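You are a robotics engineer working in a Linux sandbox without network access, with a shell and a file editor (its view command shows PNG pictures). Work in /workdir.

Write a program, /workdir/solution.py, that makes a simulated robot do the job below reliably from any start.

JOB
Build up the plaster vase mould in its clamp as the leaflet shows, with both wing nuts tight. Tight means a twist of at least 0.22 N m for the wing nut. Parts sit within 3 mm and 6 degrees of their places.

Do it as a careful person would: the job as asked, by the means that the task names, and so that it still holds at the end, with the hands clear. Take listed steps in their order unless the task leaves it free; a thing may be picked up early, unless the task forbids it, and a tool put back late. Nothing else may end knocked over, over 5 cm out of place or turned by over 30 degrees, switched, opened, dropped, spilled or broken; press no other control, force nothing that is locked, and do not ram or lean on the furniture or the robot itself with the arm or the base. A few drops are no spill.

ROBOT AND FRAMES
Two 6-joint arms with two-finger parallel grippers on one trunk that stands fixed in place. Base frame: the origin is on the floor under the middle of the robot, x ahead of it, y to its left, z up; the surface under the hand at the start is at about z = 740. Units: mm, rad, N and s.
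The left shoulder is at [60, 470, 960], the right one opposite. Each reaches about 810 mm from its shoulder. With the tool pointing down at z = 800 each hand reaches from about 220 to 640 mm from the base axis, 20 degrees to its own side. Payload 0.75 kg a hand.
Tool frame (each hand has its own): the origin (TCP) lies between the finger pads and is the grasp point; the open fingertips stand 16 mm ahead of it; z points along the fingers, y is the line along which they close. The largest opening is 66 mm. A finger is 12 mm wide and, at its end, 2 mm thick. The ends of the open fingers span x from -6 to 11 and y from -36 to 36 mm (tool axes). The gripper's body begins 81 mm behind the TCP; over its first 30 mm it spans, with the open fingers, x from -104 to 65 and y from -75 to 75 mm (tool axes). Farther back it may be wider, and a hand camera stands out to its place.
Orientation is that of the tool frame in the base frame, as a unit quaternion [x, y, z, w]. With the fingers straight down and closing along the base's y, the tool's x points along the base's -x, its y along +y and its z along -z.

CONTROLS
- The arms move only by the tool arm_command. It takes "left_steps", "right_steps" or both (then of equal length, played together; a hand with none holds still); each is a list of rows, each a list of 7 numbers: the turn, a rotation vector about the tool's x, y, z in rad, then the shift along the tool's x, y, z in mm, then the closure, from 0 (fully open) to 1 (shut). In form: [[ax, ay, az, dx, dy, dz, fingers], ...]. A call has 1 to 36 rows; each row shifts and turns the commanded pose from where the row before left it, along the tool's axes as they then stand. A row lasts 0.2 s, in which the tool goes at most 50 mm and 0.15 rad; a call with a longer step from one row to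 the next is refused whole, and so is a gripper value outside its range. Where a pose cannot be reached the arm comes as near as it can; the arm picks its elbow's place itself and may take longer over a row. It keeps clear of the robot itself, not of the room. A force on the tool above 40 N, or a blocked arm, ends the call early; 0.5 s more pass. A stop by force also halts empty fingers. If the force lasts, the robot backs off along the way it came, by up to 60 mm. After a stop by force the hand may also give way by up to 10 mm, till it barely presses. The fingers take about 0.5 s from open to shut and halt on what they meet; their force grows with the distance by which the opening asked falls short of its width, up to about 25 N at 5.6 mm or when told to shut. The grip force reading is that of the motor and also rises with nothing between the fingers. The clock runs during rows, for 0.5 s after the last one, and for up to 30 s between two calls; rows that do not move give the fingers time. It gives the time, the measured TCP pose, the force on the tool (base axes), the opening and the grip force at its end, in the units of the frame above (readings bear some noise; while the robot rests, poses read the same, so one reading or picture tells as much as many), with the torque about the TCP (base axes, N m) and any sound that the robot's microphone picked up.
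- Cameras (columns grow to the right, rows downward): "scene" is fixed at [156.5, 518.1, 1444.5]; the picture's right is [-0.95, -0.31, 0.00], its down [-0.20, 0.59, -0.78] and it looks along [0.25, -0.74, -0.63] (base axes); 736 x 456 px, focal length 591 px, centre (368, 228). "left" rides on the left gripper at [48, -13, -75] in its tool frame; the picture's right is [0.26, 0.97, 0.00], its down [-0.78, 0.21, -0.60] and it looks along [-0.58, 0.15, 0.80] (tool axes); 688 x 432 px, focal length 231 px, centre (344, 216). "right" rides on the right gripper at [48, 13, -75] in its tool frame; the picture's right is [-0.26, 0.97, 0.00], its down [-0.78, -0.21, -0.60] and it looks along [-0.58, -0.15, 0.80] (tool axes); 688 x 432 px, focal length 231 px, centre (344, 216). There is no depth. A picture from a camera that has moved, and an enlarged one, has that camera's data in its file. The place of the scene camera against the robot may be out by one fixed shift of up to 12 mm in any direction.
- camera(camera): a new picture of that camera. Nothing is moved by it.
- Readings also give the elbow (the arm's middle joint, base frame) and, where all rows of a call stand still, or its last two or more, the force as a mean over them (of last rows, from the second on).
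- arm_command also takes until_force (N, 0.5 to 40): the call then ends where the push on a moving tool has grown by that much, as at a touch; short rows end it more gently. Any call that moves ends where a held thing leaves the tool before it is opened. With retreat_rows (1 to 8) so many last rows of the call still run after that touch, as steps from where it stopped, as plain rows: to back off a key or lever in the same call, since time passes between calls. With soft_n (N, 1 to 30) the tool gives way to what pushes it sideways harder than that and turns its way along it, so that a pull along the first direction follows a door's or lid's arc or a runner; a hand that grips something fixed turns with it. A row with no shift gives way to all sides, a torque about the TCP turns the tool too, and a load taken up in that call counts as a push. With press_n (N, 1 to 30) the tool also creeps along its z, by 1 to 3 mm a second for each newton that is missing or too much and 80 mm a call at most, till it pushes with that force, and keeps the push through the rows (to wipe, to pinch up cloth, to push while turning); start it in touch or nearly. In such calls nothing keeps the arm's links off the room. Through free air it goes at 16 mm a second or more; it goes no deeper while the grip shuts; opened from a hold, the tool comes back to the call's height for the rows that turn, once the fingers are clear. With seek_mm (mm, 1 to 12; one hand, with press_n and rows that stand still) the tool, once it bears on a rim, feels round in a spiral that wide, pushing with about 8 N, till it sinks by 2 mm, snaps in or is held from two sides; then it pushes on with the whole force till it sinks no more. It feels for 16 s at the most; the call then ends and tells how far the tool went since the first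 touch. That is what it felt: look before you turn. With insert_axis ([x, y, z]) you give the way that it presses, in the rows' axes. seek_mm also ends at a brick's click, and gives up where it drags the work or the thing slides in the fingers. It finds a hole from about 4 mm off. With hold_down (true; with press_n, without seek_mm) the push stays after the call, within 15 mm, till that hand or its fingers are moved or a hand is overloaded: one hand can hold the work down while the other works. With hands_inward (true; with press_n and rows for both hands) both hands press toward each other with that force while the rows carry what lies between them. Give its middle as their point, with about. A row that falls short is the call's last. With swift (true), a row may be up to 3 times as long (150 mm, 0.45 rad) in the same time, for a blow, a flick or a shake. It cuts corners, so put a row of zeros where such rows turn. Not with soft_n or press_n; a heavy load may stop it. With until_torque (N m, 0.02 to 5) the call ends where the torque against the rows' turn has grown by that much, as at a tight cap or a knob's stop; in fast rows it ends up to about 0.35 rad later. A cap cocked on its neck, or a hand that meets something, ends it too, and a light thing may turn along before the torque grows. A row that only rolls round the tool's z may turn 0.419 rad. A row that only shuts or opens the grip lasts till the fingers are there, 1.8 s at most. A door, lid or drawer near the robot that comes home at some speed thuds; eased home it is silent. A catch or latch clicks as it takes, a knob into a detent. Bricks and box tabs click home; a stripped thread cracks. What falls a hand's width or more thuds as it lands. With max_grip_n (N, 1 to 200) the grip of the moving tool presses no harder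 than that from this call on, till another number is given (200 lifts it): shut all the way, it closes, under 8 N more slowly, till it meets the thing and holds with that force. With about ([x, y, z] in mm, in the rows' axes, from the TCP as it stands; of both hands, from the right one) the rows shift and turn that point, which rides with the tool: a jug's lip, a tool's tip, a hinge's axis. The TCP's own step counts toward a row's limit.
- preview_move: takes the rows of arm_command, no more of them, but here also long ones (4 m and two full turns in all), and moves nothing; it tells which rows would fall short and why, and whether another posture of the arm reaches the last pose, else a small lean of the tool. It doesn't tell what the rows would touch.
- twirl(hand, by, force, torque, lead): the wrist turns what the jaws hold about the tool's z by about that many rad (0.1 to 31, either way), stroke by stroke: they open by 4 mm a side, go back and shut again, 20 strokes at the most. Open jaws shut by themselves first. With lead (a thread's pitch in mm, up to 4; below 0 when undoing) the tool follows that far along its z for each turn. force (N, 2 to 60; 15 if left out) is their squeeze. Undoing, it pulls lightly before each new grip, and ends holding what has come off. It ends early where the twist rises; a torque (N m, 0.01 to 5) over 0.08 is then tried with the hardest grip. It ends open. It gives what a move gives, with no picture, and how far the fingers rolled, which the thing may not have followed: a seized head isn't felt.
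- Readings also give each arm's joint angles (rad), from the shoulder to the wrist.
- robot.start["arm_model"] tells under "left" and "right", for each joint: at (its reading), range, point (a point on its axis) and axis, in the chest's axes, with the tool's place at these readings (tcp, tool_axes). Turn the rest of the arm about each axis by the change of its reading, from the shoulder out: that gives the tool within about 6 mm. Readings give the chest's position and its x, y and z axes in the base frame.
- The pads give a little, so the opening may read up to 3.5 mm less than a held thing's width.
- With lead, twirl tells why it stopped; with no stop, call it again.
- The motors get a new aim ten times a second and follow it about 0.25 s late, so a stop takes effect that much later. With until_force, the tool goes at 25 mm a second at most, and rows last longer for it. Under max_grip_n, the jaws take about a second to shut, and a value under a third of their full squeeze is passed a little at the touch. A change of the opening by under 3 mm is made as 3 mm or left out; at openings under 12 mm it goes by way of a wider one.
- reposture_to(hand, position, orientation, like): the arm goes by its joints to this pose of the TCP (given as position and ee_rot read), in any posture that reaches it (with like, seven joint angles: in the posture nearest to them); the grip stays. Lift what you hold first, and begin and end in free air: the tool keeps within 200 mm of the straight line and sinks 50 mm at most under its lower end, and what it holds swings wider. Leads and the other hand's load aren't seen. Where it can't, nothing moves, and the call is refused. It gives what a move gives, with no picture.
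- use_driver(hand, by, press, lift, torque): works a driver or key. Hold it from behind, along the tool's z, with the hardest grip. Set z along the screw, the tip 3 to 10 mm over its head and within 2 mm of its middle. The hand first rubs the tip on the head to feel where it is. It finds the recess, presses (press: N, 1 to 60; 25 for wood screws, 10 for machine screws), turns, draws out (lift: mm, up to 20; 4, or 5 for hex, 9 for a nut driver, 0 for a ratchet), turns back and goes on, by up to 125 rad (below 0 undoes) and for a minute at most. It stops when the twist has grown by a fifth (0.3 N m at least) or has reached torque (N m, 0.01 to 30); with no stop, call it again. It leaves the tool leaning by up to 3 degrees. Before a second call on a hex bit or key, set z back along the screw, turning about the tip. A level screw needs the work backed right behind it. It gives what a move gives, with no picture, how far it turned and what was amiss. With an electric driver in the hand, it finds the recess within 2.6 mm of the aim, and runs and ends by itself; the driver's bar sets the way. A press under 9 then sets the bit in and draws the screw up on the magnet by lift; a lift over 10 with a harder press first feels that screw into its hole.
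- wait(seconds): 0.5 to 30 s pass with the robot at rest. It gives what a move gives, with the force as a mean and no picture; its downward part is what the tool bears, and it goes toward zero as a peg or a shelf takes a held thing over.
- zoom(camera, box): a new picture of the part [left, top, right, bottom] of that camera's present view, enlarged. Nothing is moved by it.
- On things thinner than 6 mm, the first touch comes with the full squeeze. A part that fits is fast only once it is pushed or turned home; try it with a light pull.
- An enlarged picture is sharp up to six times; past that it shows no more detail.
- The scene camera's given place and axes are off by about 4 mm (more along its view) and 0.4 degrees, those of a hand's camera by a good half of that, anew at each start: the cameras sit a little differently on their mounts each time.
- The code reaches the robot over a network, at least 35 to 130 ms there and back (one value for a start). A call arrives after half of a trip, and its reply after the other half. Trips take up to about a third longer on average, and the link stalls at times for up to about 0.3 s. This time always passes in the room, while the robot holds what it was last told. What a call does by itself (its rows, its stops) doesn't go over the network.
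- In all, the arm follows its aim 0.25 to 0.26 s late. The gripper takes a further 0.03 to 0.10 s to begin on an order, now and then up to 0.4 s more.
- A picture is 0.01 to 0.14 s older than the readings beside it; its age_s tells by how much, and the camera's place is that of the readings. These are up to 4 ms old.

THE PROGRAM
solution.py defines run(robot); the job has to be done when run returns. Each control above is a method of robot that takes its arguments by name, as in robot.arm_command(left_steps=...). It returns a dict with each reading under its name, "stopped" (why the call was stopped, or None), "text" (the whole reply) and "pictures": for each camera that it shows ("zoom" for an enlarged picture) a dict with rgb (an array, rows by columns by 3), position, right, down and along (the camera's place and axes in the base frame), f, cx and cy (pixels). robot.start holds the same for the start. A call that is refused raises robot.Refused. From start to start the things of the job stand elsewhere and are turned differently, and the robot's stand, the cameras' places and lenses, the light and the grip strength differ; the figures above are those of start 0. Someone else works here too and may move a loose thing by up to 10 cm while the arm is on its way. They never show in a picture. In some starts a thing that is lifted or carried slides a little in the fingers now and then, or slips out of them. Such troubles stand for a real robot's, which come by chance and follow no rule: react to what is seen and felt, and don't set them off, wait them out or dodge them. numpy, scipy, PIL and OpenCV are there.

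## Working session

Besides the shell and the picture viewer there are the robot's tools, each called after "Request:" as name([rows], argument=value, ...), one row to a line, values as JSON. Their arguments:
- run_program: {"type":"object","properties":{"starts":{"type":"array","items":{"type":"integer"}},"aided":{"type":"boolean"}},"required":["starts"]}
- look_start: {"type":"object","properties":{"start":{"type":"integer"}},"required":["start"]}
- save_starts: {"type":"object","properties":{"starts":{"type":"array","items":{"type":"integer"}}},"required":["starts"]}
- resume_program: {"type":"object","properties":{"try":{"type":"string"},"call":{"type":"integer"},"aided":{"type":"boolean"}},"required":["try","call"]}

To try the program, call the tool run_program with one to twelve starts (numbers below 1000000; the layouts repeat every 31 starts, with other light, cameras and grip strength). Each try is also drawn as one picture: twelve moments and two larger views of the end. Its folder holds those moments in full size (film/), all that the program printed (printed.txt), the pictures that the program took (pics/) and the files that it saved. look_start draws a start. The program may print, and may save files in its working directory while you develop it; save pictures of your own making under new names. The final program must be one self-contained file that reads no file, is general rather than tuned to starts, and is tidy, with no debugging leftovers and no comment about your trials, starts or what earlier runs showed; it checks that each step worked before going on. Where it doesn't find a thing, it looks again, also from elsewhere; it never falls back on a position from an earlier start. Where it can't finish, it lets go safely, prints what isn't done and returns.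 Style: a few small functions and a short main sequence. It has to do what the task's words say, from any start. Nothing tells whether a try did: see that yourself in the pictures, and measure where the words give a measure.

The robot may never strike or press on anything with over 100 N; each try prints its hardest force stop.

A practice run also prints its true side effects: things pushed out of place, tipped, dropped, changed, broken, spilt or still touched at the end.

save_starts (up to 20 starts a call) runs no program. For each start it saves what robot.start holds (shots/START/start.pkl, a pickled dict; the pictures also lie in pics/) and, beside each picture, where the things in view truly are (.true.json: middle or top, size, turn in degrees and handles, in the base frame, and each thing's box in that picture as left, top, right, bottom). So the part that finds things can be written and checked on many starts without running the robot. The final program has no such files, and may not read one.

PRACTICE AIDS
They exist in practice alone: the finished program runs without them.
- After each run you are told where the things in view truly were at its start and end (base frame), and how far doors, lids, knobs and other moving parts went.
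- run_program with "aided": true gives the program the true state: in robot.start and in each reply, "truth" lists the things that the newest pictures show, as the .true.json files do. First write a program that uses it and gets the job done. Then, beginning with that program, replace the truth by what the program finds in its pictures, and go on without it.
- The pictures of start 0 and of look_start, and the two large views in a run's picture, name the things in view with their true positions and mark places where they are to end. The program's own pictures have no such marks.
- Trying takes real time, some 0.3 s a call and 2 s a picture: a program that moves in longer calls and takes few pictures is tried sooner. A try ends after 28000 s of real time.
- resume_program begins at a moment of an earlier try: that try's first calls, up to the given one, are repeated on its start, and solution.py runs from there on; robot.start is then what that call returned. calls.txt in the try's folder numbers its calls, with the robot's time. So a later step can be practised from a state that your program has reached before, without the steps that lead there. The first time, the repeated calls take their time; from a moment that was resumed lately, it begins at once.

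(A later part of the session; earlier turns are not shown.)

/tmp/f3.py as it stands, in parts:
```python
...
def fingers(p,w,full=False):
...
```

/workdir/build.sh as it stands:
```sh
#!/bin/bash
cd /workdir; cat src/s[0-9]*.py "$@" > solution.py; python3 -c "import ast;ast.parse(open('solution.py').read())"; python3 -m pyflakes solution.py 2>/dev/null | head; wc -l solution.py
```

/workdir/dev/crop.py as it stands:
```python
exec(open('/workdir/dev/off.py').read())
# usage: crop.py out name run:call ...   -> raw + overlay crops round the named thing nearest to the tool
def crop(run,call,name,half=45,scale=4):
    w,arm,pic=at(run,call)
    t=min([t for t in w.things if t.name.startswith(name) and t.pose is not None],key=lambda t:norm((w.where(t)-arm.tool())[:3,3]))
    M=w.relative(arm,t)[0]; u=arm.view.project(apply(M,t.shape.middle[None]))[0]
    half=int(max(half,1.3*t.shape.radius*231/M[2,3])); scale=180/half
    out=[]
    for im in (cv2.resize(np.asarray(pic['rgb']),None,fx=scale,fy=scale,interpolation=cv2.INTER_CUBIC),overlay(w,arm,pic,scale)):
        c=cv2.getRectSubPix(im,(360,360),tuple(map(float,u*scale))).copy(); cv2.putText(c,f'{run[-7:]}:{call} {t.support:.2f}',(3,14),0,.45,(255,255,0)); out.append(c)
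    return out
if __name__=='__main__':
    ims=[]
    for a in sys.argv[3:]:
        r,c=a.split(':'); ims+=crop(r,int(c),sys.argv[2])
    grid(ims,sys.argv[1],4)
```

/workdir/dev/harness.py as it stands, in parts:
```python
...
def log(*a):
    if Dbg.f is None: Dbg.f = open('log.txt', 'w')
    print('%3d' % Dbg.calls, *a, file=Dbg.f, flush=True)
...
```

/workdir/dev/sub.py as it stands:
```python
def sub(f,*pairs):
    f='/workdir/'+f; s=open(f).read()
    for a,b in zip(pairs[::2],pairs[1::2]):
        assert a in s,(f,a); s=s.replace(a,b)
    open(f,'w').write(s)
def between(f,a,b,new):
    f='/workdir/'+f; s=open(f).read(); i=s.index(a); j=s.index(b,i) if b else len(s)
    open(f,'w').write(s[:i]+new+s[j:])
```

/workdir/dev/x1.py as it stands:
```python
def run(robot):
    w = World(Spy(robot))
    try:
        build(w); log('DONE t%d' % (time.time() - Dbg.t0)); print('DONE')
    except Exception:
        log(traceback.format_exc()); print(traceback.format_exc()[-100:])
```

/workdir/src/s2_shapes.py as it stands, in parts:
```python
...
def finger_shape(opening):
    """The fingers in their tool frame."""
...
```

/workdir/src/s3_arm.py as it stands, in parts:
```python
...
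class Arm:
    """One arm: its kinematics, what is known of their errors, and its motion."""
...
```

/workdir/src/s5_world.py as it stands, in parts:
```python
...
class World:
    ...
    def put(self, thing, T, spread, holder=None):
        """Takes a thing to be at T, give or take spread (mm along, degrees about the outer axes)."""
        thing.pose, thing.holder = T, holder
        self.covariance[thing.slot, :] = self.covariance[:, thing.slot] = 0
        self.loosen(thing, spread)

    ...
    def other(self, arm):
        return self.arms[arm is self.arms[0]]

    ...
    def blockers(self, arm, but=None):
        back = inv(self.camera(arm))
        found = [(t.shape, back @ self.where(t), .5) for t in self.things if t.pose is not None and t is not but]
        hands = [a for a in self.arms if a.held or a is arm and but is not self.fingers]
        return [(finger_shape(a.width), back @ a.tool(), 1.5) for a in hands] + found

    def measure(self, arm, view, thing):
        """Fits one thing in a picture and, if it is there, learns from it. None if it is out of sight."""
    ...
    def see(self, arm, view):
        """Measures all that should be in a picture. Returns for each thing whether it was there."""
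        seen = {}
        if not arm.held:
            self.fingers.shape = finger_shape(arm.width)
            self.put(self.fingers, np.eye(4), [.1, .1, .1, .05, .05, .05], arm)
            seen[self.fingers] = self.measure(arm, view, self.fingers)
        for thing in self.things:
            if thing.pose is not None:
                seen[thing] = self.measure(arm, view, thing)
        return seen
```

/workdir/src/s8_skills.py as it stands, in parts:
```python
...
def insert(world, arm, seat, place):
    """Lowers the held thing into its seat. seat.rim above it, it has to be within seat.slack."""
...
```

View /tmp/a.png

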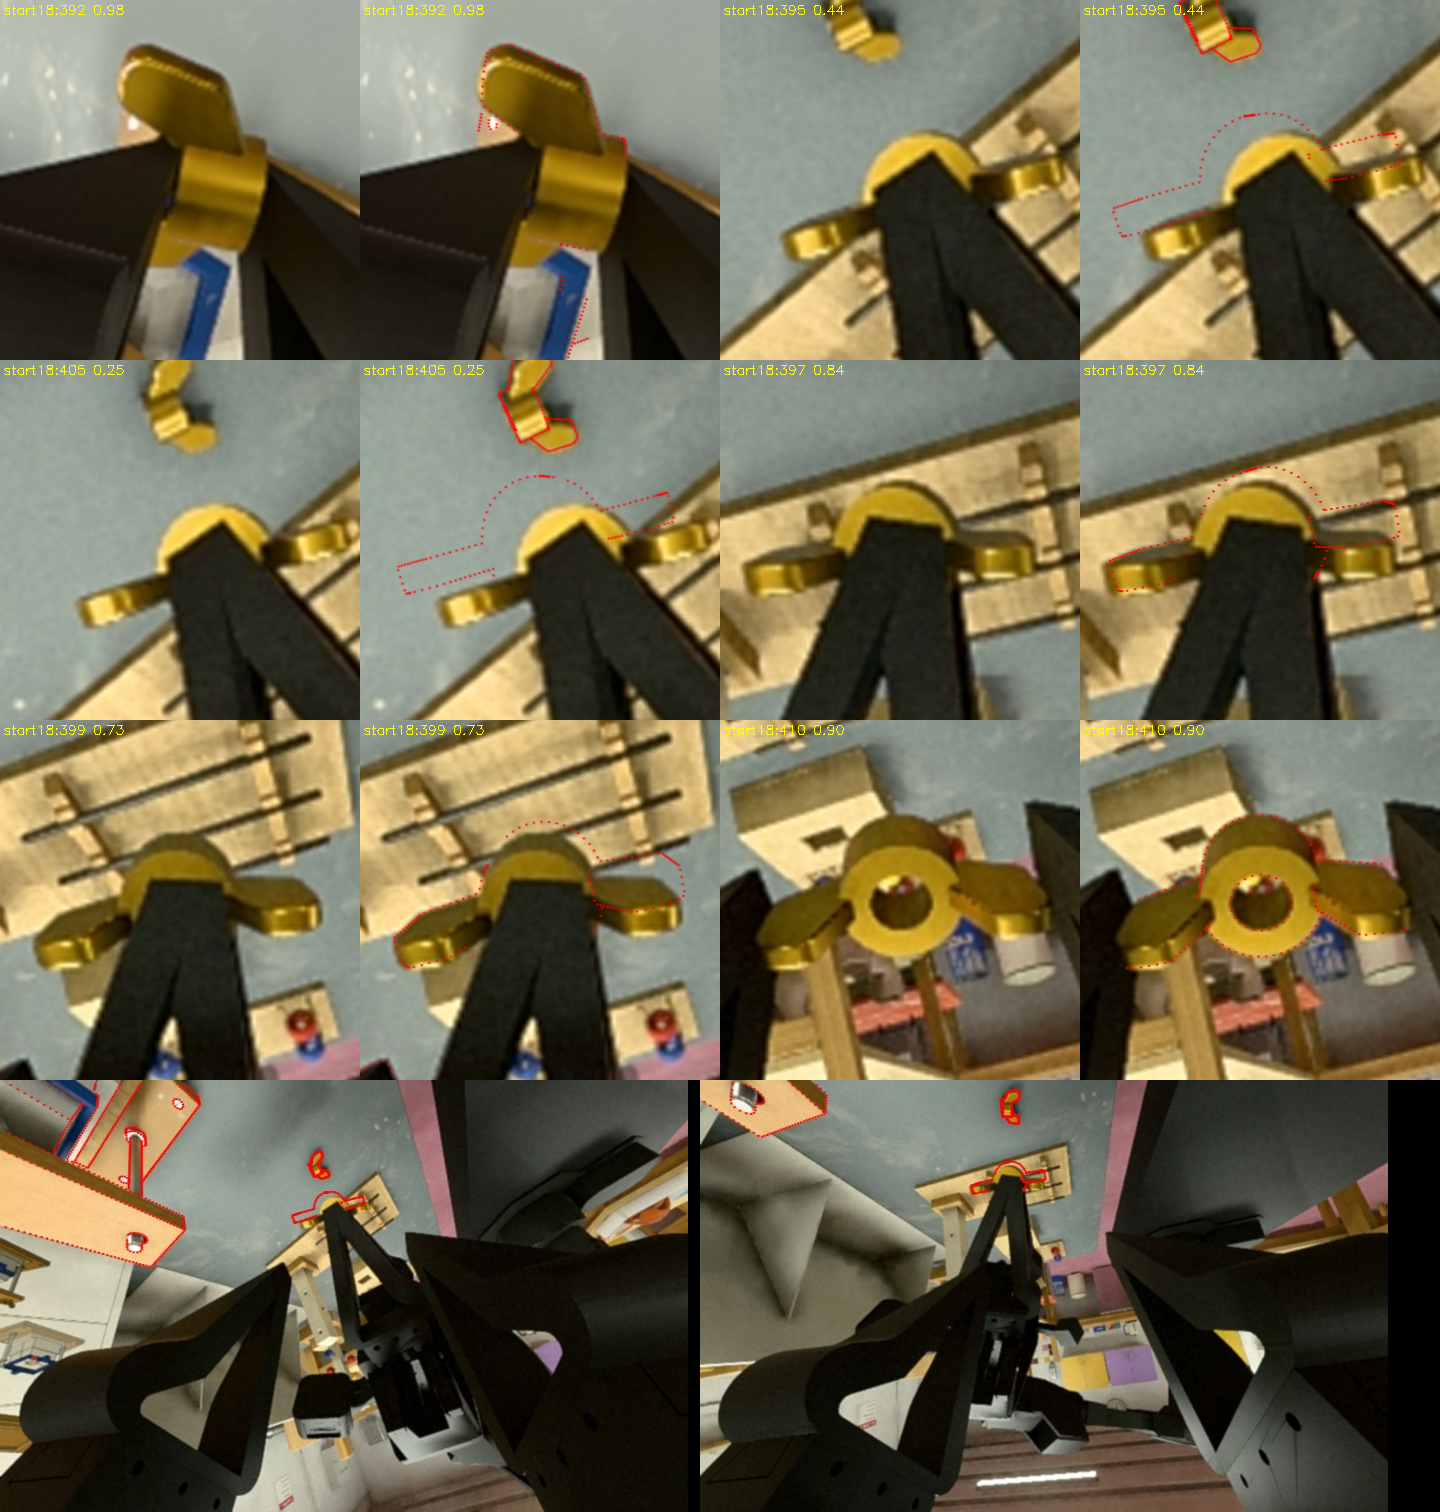

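```bash
cd /workdir && export OMP_NUM_THREADS=1 OPENBLAS_NUM_THREADS=1; cat > /tmp/ed.py <<'E'
import sys; sys.path.insert(0,'/workdir/dev')
from sub import *
sub('src/s5_world.py','''        hands = [a for a in self.arms if a.held or a is arm and but is not self.fingers]
''','''        hands = [a for a in self.arms if (a.held or a is arm) and not (but is self.fingers and a is but.holder)]
''')
between('src/s5_world.py','        seen = {}\n','\n\n','''        other = self.other(arm)
        if other.held:
            slot = other.slot[Arm.DRIFT]
            self.covariance[slot, slot] += (3 * Arm.SPREAD[Arm.DRIFT]) ** 2
        for hand in [arm] * (not arm.held) + [other] * bool(other.held):
            self.fingers.shape = finger_shape(hand.width)
            self.put(self.fingers, np.eye(4), [.1, .1, .1, .05, .05, .05], hand)
            self.measure(arm, view, self.fingers)
        return {thing: self.measure(arm, view, thing) for thing in self.things if thing.pose is not None}''')
E
python3 /tmp/ed.py; tail -22 src/s5_world.py; python3 dev/crop.py /tmp/a.png wing 021_start18:395 021_start18:405 020_start18:397 020_start18:399
```

```text
    def moved(self, arm):
        """Lets the local part of an arm's error fade with the way since its last picture."""
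        v = vector(inv(self.last[arm]) @ arm.tool())
        keep, slot = np.exp(-.05 - (norm(v[:3]) + 150 * norm(v[3:])) / 200), arm.slot[Arm.DRIFT]
        arm.error[Arm.DRIFT] *= keep
        self.covariance[slot, :] *= keep
        self.covariance[:, slot] *= keep
        self.covariance[slot, slot] += (1 - keep ** 2) * Arm.SPREAD[Arm.DRIFT] ** 2
        self.last[arm] = arm.tool()

    def see(self, arm, view):
        """Measures all that should be in a picture. Returns for each thing whether it was there."""
        other = self.other(arm)
        if other.held:
            slot = other.slot[Arm.DRIFT]
            self.covariance[slot, slot] += (3 * Arm.SPREAD[Arm.DRIFT]) ** 2
        for hand in [arm] * (not arm.held) + [other] * bool(other.held):
            self.fingers.shape = finger_shape(hand.width)
            self.put(self.fingers, np.eye(4), [.1, .1, .1, .05, .05, .05], hand)
            self.measure(arm, view, self.fingers)
        return {thing: self.measure(arm, view, thing) for thing in self.things if thing.pose is not None}
```

View /tmp/a.png

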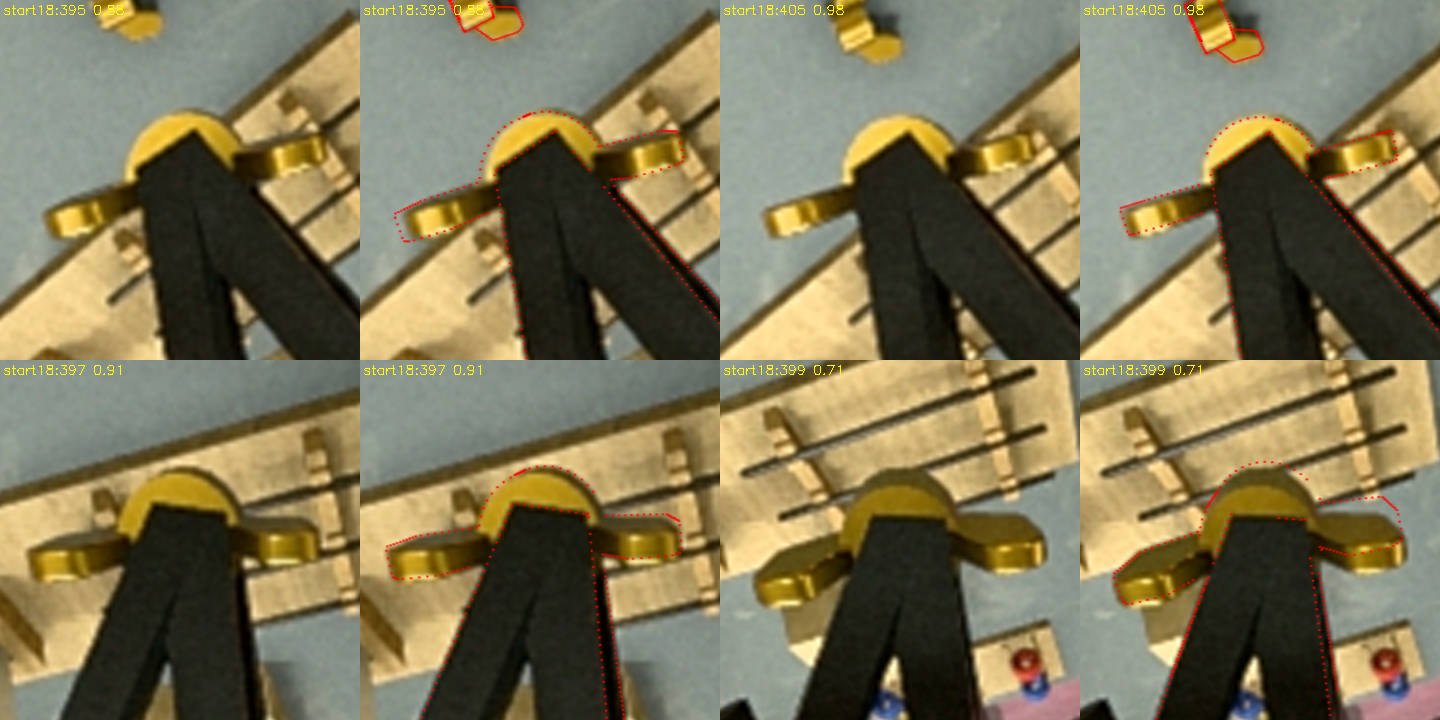

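```bash
cd /workdir && ./build.sh dev/harness.py dev/x1.py; cat > dev/sum.sh <<'E'
#!/bin/bash
# one line per run: parts with their calls, troubles
for d in "$@"; do echo "== $d"; awk '/ BRING | SCREW /{printf "%s %s%s ", $1, ($2=="SCREW"?"SCREW":$3), ""} / misfit /{sub(/.*\[/,"["); printf "%s ", $0} /TROUBLE|STOPPED|TEXT|DONE|Error/{printf "\n   %s\n", substr($0,1,130)}' /workdir/runs/$d/log.txt | grep -v '^ *$' | uniq; echo; done
E
chmod +x dev/sum.sh
```

```text
1542 solution.py
```

Request:
run_program(starts=[3,4,9,13,15], aided=true)

```text
start 3: the program ran to its end; ended at 126 s after 36 calls; force stops 0; side effects: none; picture: runs/022_start3/film.png
truly, at the start (base frame, mm): plaster foot piece middle [553.0, -277.0, 754.0], turned -102.0 degrees; plaster mould half middle [548.0, 121.0, 780.0], turned -98.0 degrees; plaster mould half middle [465.0, 127.0, 780.0], turned 103.0 degrees; mould band middle [340.0, -315.0, 748.0], turned 19.0 degrees; plaster pouring collar middle [303.0, 187.0, 754.0], turned 4.0 degrees; clamp bar middle [317.0, -76.0, 747.0], turned -87.0 degrees; wing nut middle [311.0, 128.0, 748.0], turned 9.0 degrees; wing nut middle [383.0, 6.0, 748.0], turned 59.0 degrees; firing rod middle [405.0, 261.0, 763.0], turned 0.0 degrees; drilled post middle [545.0, 300.0, 838.0], turned -90.0 degrees; firing rod middle [405.0, 301.0, 763.0], turned 0.0 degrees; firing rod middle [405.0, 341.0, 763.0], turned 0.0 degrees; rod rest middle [450.0, 300.0, 753.0], turned -90.0 degrees; square foot middle [470.0, 460.0, 759.0], turned -90.0 degrees; mould leaflet middle [722.0, -130.0, 873.0], turned -90.0 degrees
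truly, at the end (base frame, mm): plaster foot piece middle [553.0, -277.0, 754.0], turned -102.0 degrees; plaster mould half middle [548.0, 121.0, 780.0], turned -98.0 degrees; plaster mould half middle [465.0, 127.0, 780.0], turned 103.0 degrees; mould band middle [340.0, -315.0, 748.0], turned 19.0 degrees; plaster pouring collar middle [303.0, 187.0, 754.0], turned 4.0 degrees; clamp bar middle [317.0, -76.0, 747.0], turned -87.0 degrees; wing nut middle [311.0, 128.0, 748.0], turned 9.0 degrees; wing nut middle [383.0, 6.0, 748.0], turned 59.0 degrees; mould leaflet middle [722.0, -130.0, 873.0], turned -90.0 degrees; firing rod middle [405.0, 341.0, 763.0], turned 0.0 degrees; firing rod middle [405.0, 301.0, 763.0], turned 0.0 degrees; firing rod middle [405.0, 261.0, 763.0], turned 0.0 degrees; square foot middle [470.0, 460.0, 759.0], turned -90.0 degrees; drilled post middle [545.0, 300.0, 838.0], turned -90.0 degrees; rod rest middle [450.0, 300.0, 753.0], turned -90.0 degrees
ubles[-1] if troubles else 'no way found'}")
<run_path>.Trouble: the foot piece is not where it was

start 4: the program ran to its end; ended at 1761 s after 759 calls; force stops 1, the hardest at 40 N; side effects: none; picture: runs/022_start4/film.png
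truly, at the start (base frame, mm): plaster foot piece middle [475.0, -231.0, 754.0], turned -108.0 degrees; plaster mould half middle [472.0, 143.0, 780.0], turned 57.0 degrees; plaster mould half middle [374.0, 211.0, 780.0], turned 92.0 degrees; mould band middle [312.0, -245.0, 748.0], turned -96.0 degrees; plaster pouring collar middle [555.0, 240.0, 754.0], turned 178.0 degrees; clamp bar middle [253.0, 58.0, 747.0], turned -85.0 degrees; wing nut middle [388.0, 119.0, 748.0], turned -155.0 degrees; wing nut middle [299.0, -102.0, 748.0], turned 115.0 degrees; firing rod middle [355.0, 310.0, 763.0], turned 0.0 degrees; drilled post middle [495.0, 350.0, 838.0], turned -90.0 degrees; firing rod middle [355.0, 350.0, 763.0], turned 0.0 degrees; firing rod middle [355.0, 390.0, 763.0], turned 0.0 degrees; rod rest middle [400.0, 350.0, 753.0], turned -90.0 degrees
truly, at the end (base frame, mm): plaster foot piece middle [440.0, -31.0, 772.0], turned -90.0 degrees; plaster mould half middle [460.0, -31.0, 816.0], turned -90.0 degrees; plaster mould half middle [422.0, -31.0, 816.0], turned 90.0 degrees; mould band middle [441.0, -31.0, 829.0], turned 90.0 degrees; plaster pouring collar middle [442.0, -32.0, 863.0], turned 59.0 degrees; clamp bar middle [440.0, -29.0, 885.0], turned -89.0 degrees; wing nut middle [440.0, 52.0, 903.0], turned -145.0 degrees; wing nut middle [440.0, -112.0, 903.0], turned 174.0 degrees; firing rod middle [355.0, 390.0, 763.0], turned 0.0 degrees; firing rod middle [355.0, 350.0, 763.0], turned 0.0 degrees; firing rod middle [355.0, 310.0, 763.0], turned 0.0 degrees; drilled post middle [495.0, 350.0, 838.0], turned -90.0 degrees; rod rest middle [400.0, 350.0, 753.0], turned -90.0 degrees; square foot middle [420.0, 510.0, 759.0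], turned -90.0 degrees
DONE

start 9: the program ran to its end; ended at 696 s after 281 calls; force stops 0; side effects: none; picture: runs/022_start9/film.png
truly, at the start (base frame, mm): plaster foot piece middle [509.0, -202.0, 754.0], turned 83.0 degrees; plaster mould half middle [515.0, 197.0, 780.0], turned -39.0 degrees; plaster mould half middle [524.0, 287.0, 780.0], turned 3.0 degrees; mould band middle [301.0, -195.0, 748.0], turned 69.0 degrees; plaster pouring collar middle [360.0, 208.0, 754.0], turned -23.0 degrees; clamp bar middle [266.0, 0.0, 747.0], turned -92.0 degrees; wing nut middle [331.0, 129.0, 748.0], turned 4.0 degrees; wing nut middle [335.0, 282.0, 748.0], turned 126.0 degrees; drilled post middle [495.0, 400.0, 838.0], turned -90.0 degrees; firing rod middle [355.0, 361.0, 763.0], turned 0.0 degrees; firing rod middle [355.0, 401.0, 763.0], turned 0.0 degrees; firing rod middle [355.0, 441.0, 763.0], turned 0.0 degrees; rod rest middle [400.0, 400.0, 753.0], turned -90.0 degrees; mould leaflet middle [698.0, -27.0, 873.0], turned -90.0 degrees; square foot middle [420.0, 560.0, 759.0], turned -90.0 degrees; carton leaflet middle [711.0, 410.0, 873.0], turned 90.0 degrees
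truly, at the end (base frame, mm): plaster foot piece middle [441.0, 19.0, 772.0], turned 90.0 degrees; plaster mould half middle [423.0, 19.0, 816.0], turned 89.0 degrees; plaster mould half middle [459.0, 19.0, 816.0], turned -91.0 degrees; mould band middle [441.0, 8.0, 845.0], turned -92.0 degrees; plaster pouring collar middle [360.0, 208.0, 754.0], turned -23.0 degrees; clamp bar middle [266.0, 0.0, 747.0], turned -92.0 degrees; wing nut middle [331.0, 129.0, 748.0], turned 4.0 degrees; wing nut middle [335.0, 282.0, 748.0], turned 126.0 degrees; drilled post middle [495.0, 400.0, 838.0], turned -90.0 degrees; firing rod middle [355.0, 361.0, 763.0], turned 0.0 degrees; firing rod middle [355.0, 401.0, 763.0], turned 0.0 degrees; rod rest middle [400.0, 400.0, 753.0], turned -90.0 degrees; firing rod middle [355.0, 441.0, 763.0], turned 0.0 degrees; mould leaflet middle [698.0, -27.0, 873.0], turned -90.0 degrees; carton leaflet middle [711.0, 410.0, 873.0], turned 90.0 degrees; square foot middle [420.0, 560.0, 759.0], turned -90.0 degrees
truly, parts that move: slab roller bed slides from 0 (shut) to 480 (open) mm: 0 at the start, 0 to 0 on the way, 0 at the end
ouble(f"{troubles[-1] if troubles else 'no way found'}")
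<run_path>.Trouble: the band was not found

start 13: the program ran to its end; ended at 1687 s after 705 calls; force stops 0; side effects: none; picture: runs/022_start13/film.png
truly, at the start (base frame, mm): plaster foot piece middle [508.0, -225.0, 754.0], turned 72.0 degrees; plaster mould half middle [580.0, 16.0, 780.0], turned -96.0 degrees; plaster mould half middle [414.0, 200.0, 780.0], turned -82.0 degrees; mould band middle [345.0, -203.0, 748.0], turned -97.0 degrees; plaster pouring collar middle [295.0, 161.0, 754.0], turned 57.0 degrees; clamp bar middle [296.0, -16.0, 747.0], turned -104.0 degrees; wing nut middle [587.0, -118.0, 748.0], turned 173.0 degrees; wing nut middle [362.0, -296.0, 748.0], turned 153.0 degrees; firing rod middle [355.0, 310.0, 763.0], turned 0.0 degrees; drilled post middle [495.0, 350.0, 838.0], turned -90.0 degrees; firing rod middle [355.0, 350.0, 763.0], turned 0.0 degrees; rod rest middle [400.0, 350.0, 753.0], turned -90.0 degrees; firing rod middle [355.0, 390.0, 763.0], turned 0.0 degrees
truly, at the end (base frame, mm): plaster foot piece middle [439.0, -31.0, 772.0], turned 90.0 degrees; plaster mould half middle [458.0, -30.0, 816.0], turned -90.0 degrees; plaster mould half middle [422.0, -31.0, 816.0], turned 90.0 degrees; mould band middle [440.0, -31.0, 829.0], turned 90.0 degrees; plaster pouring collar middle [440.0, -32.0, 863.0], turned -23.0 degrees; clamp bar middle [441.0, -31.0, 885.0], turned -90.0 degrees; wing nut middle [440.0, 52.0, 903.0], turned 22.0 degrees; wing nut middle [440.0, -112.0, 903.0], turned -76.0 degrees; firing rod middle [355.0, 390.0, 763.0], turned 0.0 degrees; firing rod middle [355.0, 350.0, 763.0], turned 0.0 degrees; firing rod middle [355.0, 310.0, 763.0], turned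 0.0 degrees; drilled post middle [495.0, 350.0, 838.0], turned -90.0 degrees; rod rest middle [400.0, 350.0, 753.0], turned -90.0 degrees; square foot middle [420.0, 510.0, 759.0], turned -90.0 degrees
truly, parts that move: brown post carton left top flap turns from 90 (shut) to 0 (open) degrees: 0 at the start, 0 to 0 on the way, 0 at the end
DONE

start 15: the program ran to its end; ended at 254 s after 108 calls; force stops 1, the hardest at 45 N; side effects: mould half is still touched; picture: runs/022_start15/film.png
truly, at the start (base frame, mm): plaster foot piece middle [536.0, -151.0, 754.0], turned -25.0 degrees; plaster mould half middle [516.0, 210.0, 780.0], turned 60.0 degrees; plaster mould half middle [388.0, 188.0, 780.0], turned -25.0 degrees; mould band middle [343.0, -164.0, 748.0], turned -87.0 degrees; plaster pouring collar middle [378.0, 288.0, 754.0], turned -114.0 degrees; clamp bar middle [302.0, 11.0, 747.0], turned -83.0 degrees; wing nut middle [306.0, -244.0, 748.0], turned 0.0 degrees; wing nut middle [301.0, 166.0, 748.0], turned -2.0 degrees; firing rod middle [405.0, 361.0, 763.0], turned 0.0 degrees; firing rod middle [405.0, 401.0, 763.0], turned 0.0 degrees; drilled post middle [545.0, 400.0, 838.0], turned -90.0 degrees; rod rest middle [450.0, 400.0, 753.0], turned -90.0 degrees; firing rod middle [405.0, 441.0, 763.0], turned 0.0 degrees; mould leaflet middle [739.0, -35.0, 873.0], turned -90.0 degrees
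truly, at the end (base frame, mm): plaster foot piece middle [489.0, 19.0, 772.0], turned 90.0 degrees; plaster mould half middle [472.0, 53.0, 829.0], turned -95.0 degrees; plaster mould half middle [388.0, 188.0, 780.0], turned -25.0 degrees; mould band middle [343.0, -164.0, 748.0], turned -87.0 degrees; plaster pouring collar middle [378.0, 288.0, 754.0], turned -114.0 degrees; clamp bar middle [302.0, 11.0, 747.0], turned -83.0 degrees; wing nut middle [306.0, -244.0, 748.0], turned 0.0 degrees; wing nut middle [301.0, 166.0, 748.0], turned -2.0 degrees; mould leaflet middle [739.0, -35.0, 873.0], turned -90.0 degrees; firing rod middle [405.0, 361.0, 763.0], turned 0.0 degrees; drilled post middle [545.0, 400.0, 838.0], turned -90.0 degrees; rod rest middle [450.0, 400.0, 753.0], turned -90.0 degrees; firing rod middle [405.0, 401.0, 763.0], turned 0.0 degrees; firing rod middle [405.0, 441.0, 763.0], turned 0.0 degrees
bles[-1] if troubles else 'no way found'}")
<run_path>.Trouble: found no clear way for the left arm
```

```bash
cd /workdir; ls; wc -l src/*.py; cat dev/sum.sh; dev/sum.sh 022_start4
```

```text
bak
build.sh
dev
pics
runs
shots
solution.py
src
start0
   86 src/s1_geom.py
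  207 src/s2_shapes.py
  179 src/s3_arm.py
  110 src/s4_vision.py
  130 src/s5_world.py
   90 src/s6_search.py
  265 src/s7_plan.py
  343 src/s8_skills.py
   42 src/s9_main.py
 1452 total
#!/bin/bash
# one line per run: parts with their calls, troubles
for d in "$@"; do echo "== $d"; awk '/ BRING | SCREW /{printf "%s %s%s ", $1, ($2=="SCREW"?"SCREW":$3), ""} / misfit /{sub(/.*\[/,"["); printf "%s ", $0} /TROUBLE|STOPPED|TEXT|DONE|Error/{printf "\n   %s\n", substr($0,1,130)}' /workdir/runs/$d/log.txt | grep -v '^ *$' | uniq; echo; done
== 022_start4
21 foot [1.2 1.5 0.5] 48 mould [0.6 0.5 0.6] 155 mould 
   158 TROUBLE the mould half is not where it was
[1.5 0.5 0.8] 208 band [0.7 0.1 1.6] 234 collar [2.3 0.4 1.4] 264 bar [0.8 0.2 0.3] 353 wing 
   379 STOPPED arm_command stopped in row 7 (left hand): the force on the tool passed its limit at 40 N (the readings are from after 
   379 TROUBLE the left arm was stopped: stopped in row 7 (left hand): the force on the tool passed its limit at 40 N (the readings a
[1.2 0.5 0.1] 444 SCREW 
   538 STOPPED arm_command stopped in row 22 (right hand): the torque grew by the amount asked; the commanded pose is now the measure
557 wing 
   568 STOPPED arm_command stopped in row 6 (left hand): the held thing left the tool; the commanded pose is now the measured one
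   568 TROUBLE the left arm was stopped: stopped in row 6 (left hand): the held thing left the tool; the commanded pose is now the me
[1.3 1.6 0.5] 650 SCREW 
   743 STOPPED arm_command stopped in row 27 (left hand): the torque grew by the amount asked; the commanded pose is now the measured
   755 STOPPED arm_command stopped in row 4 (left hand): the held thing left the tool; the commanded pose is now the measured one
   759 DONE t2106
```

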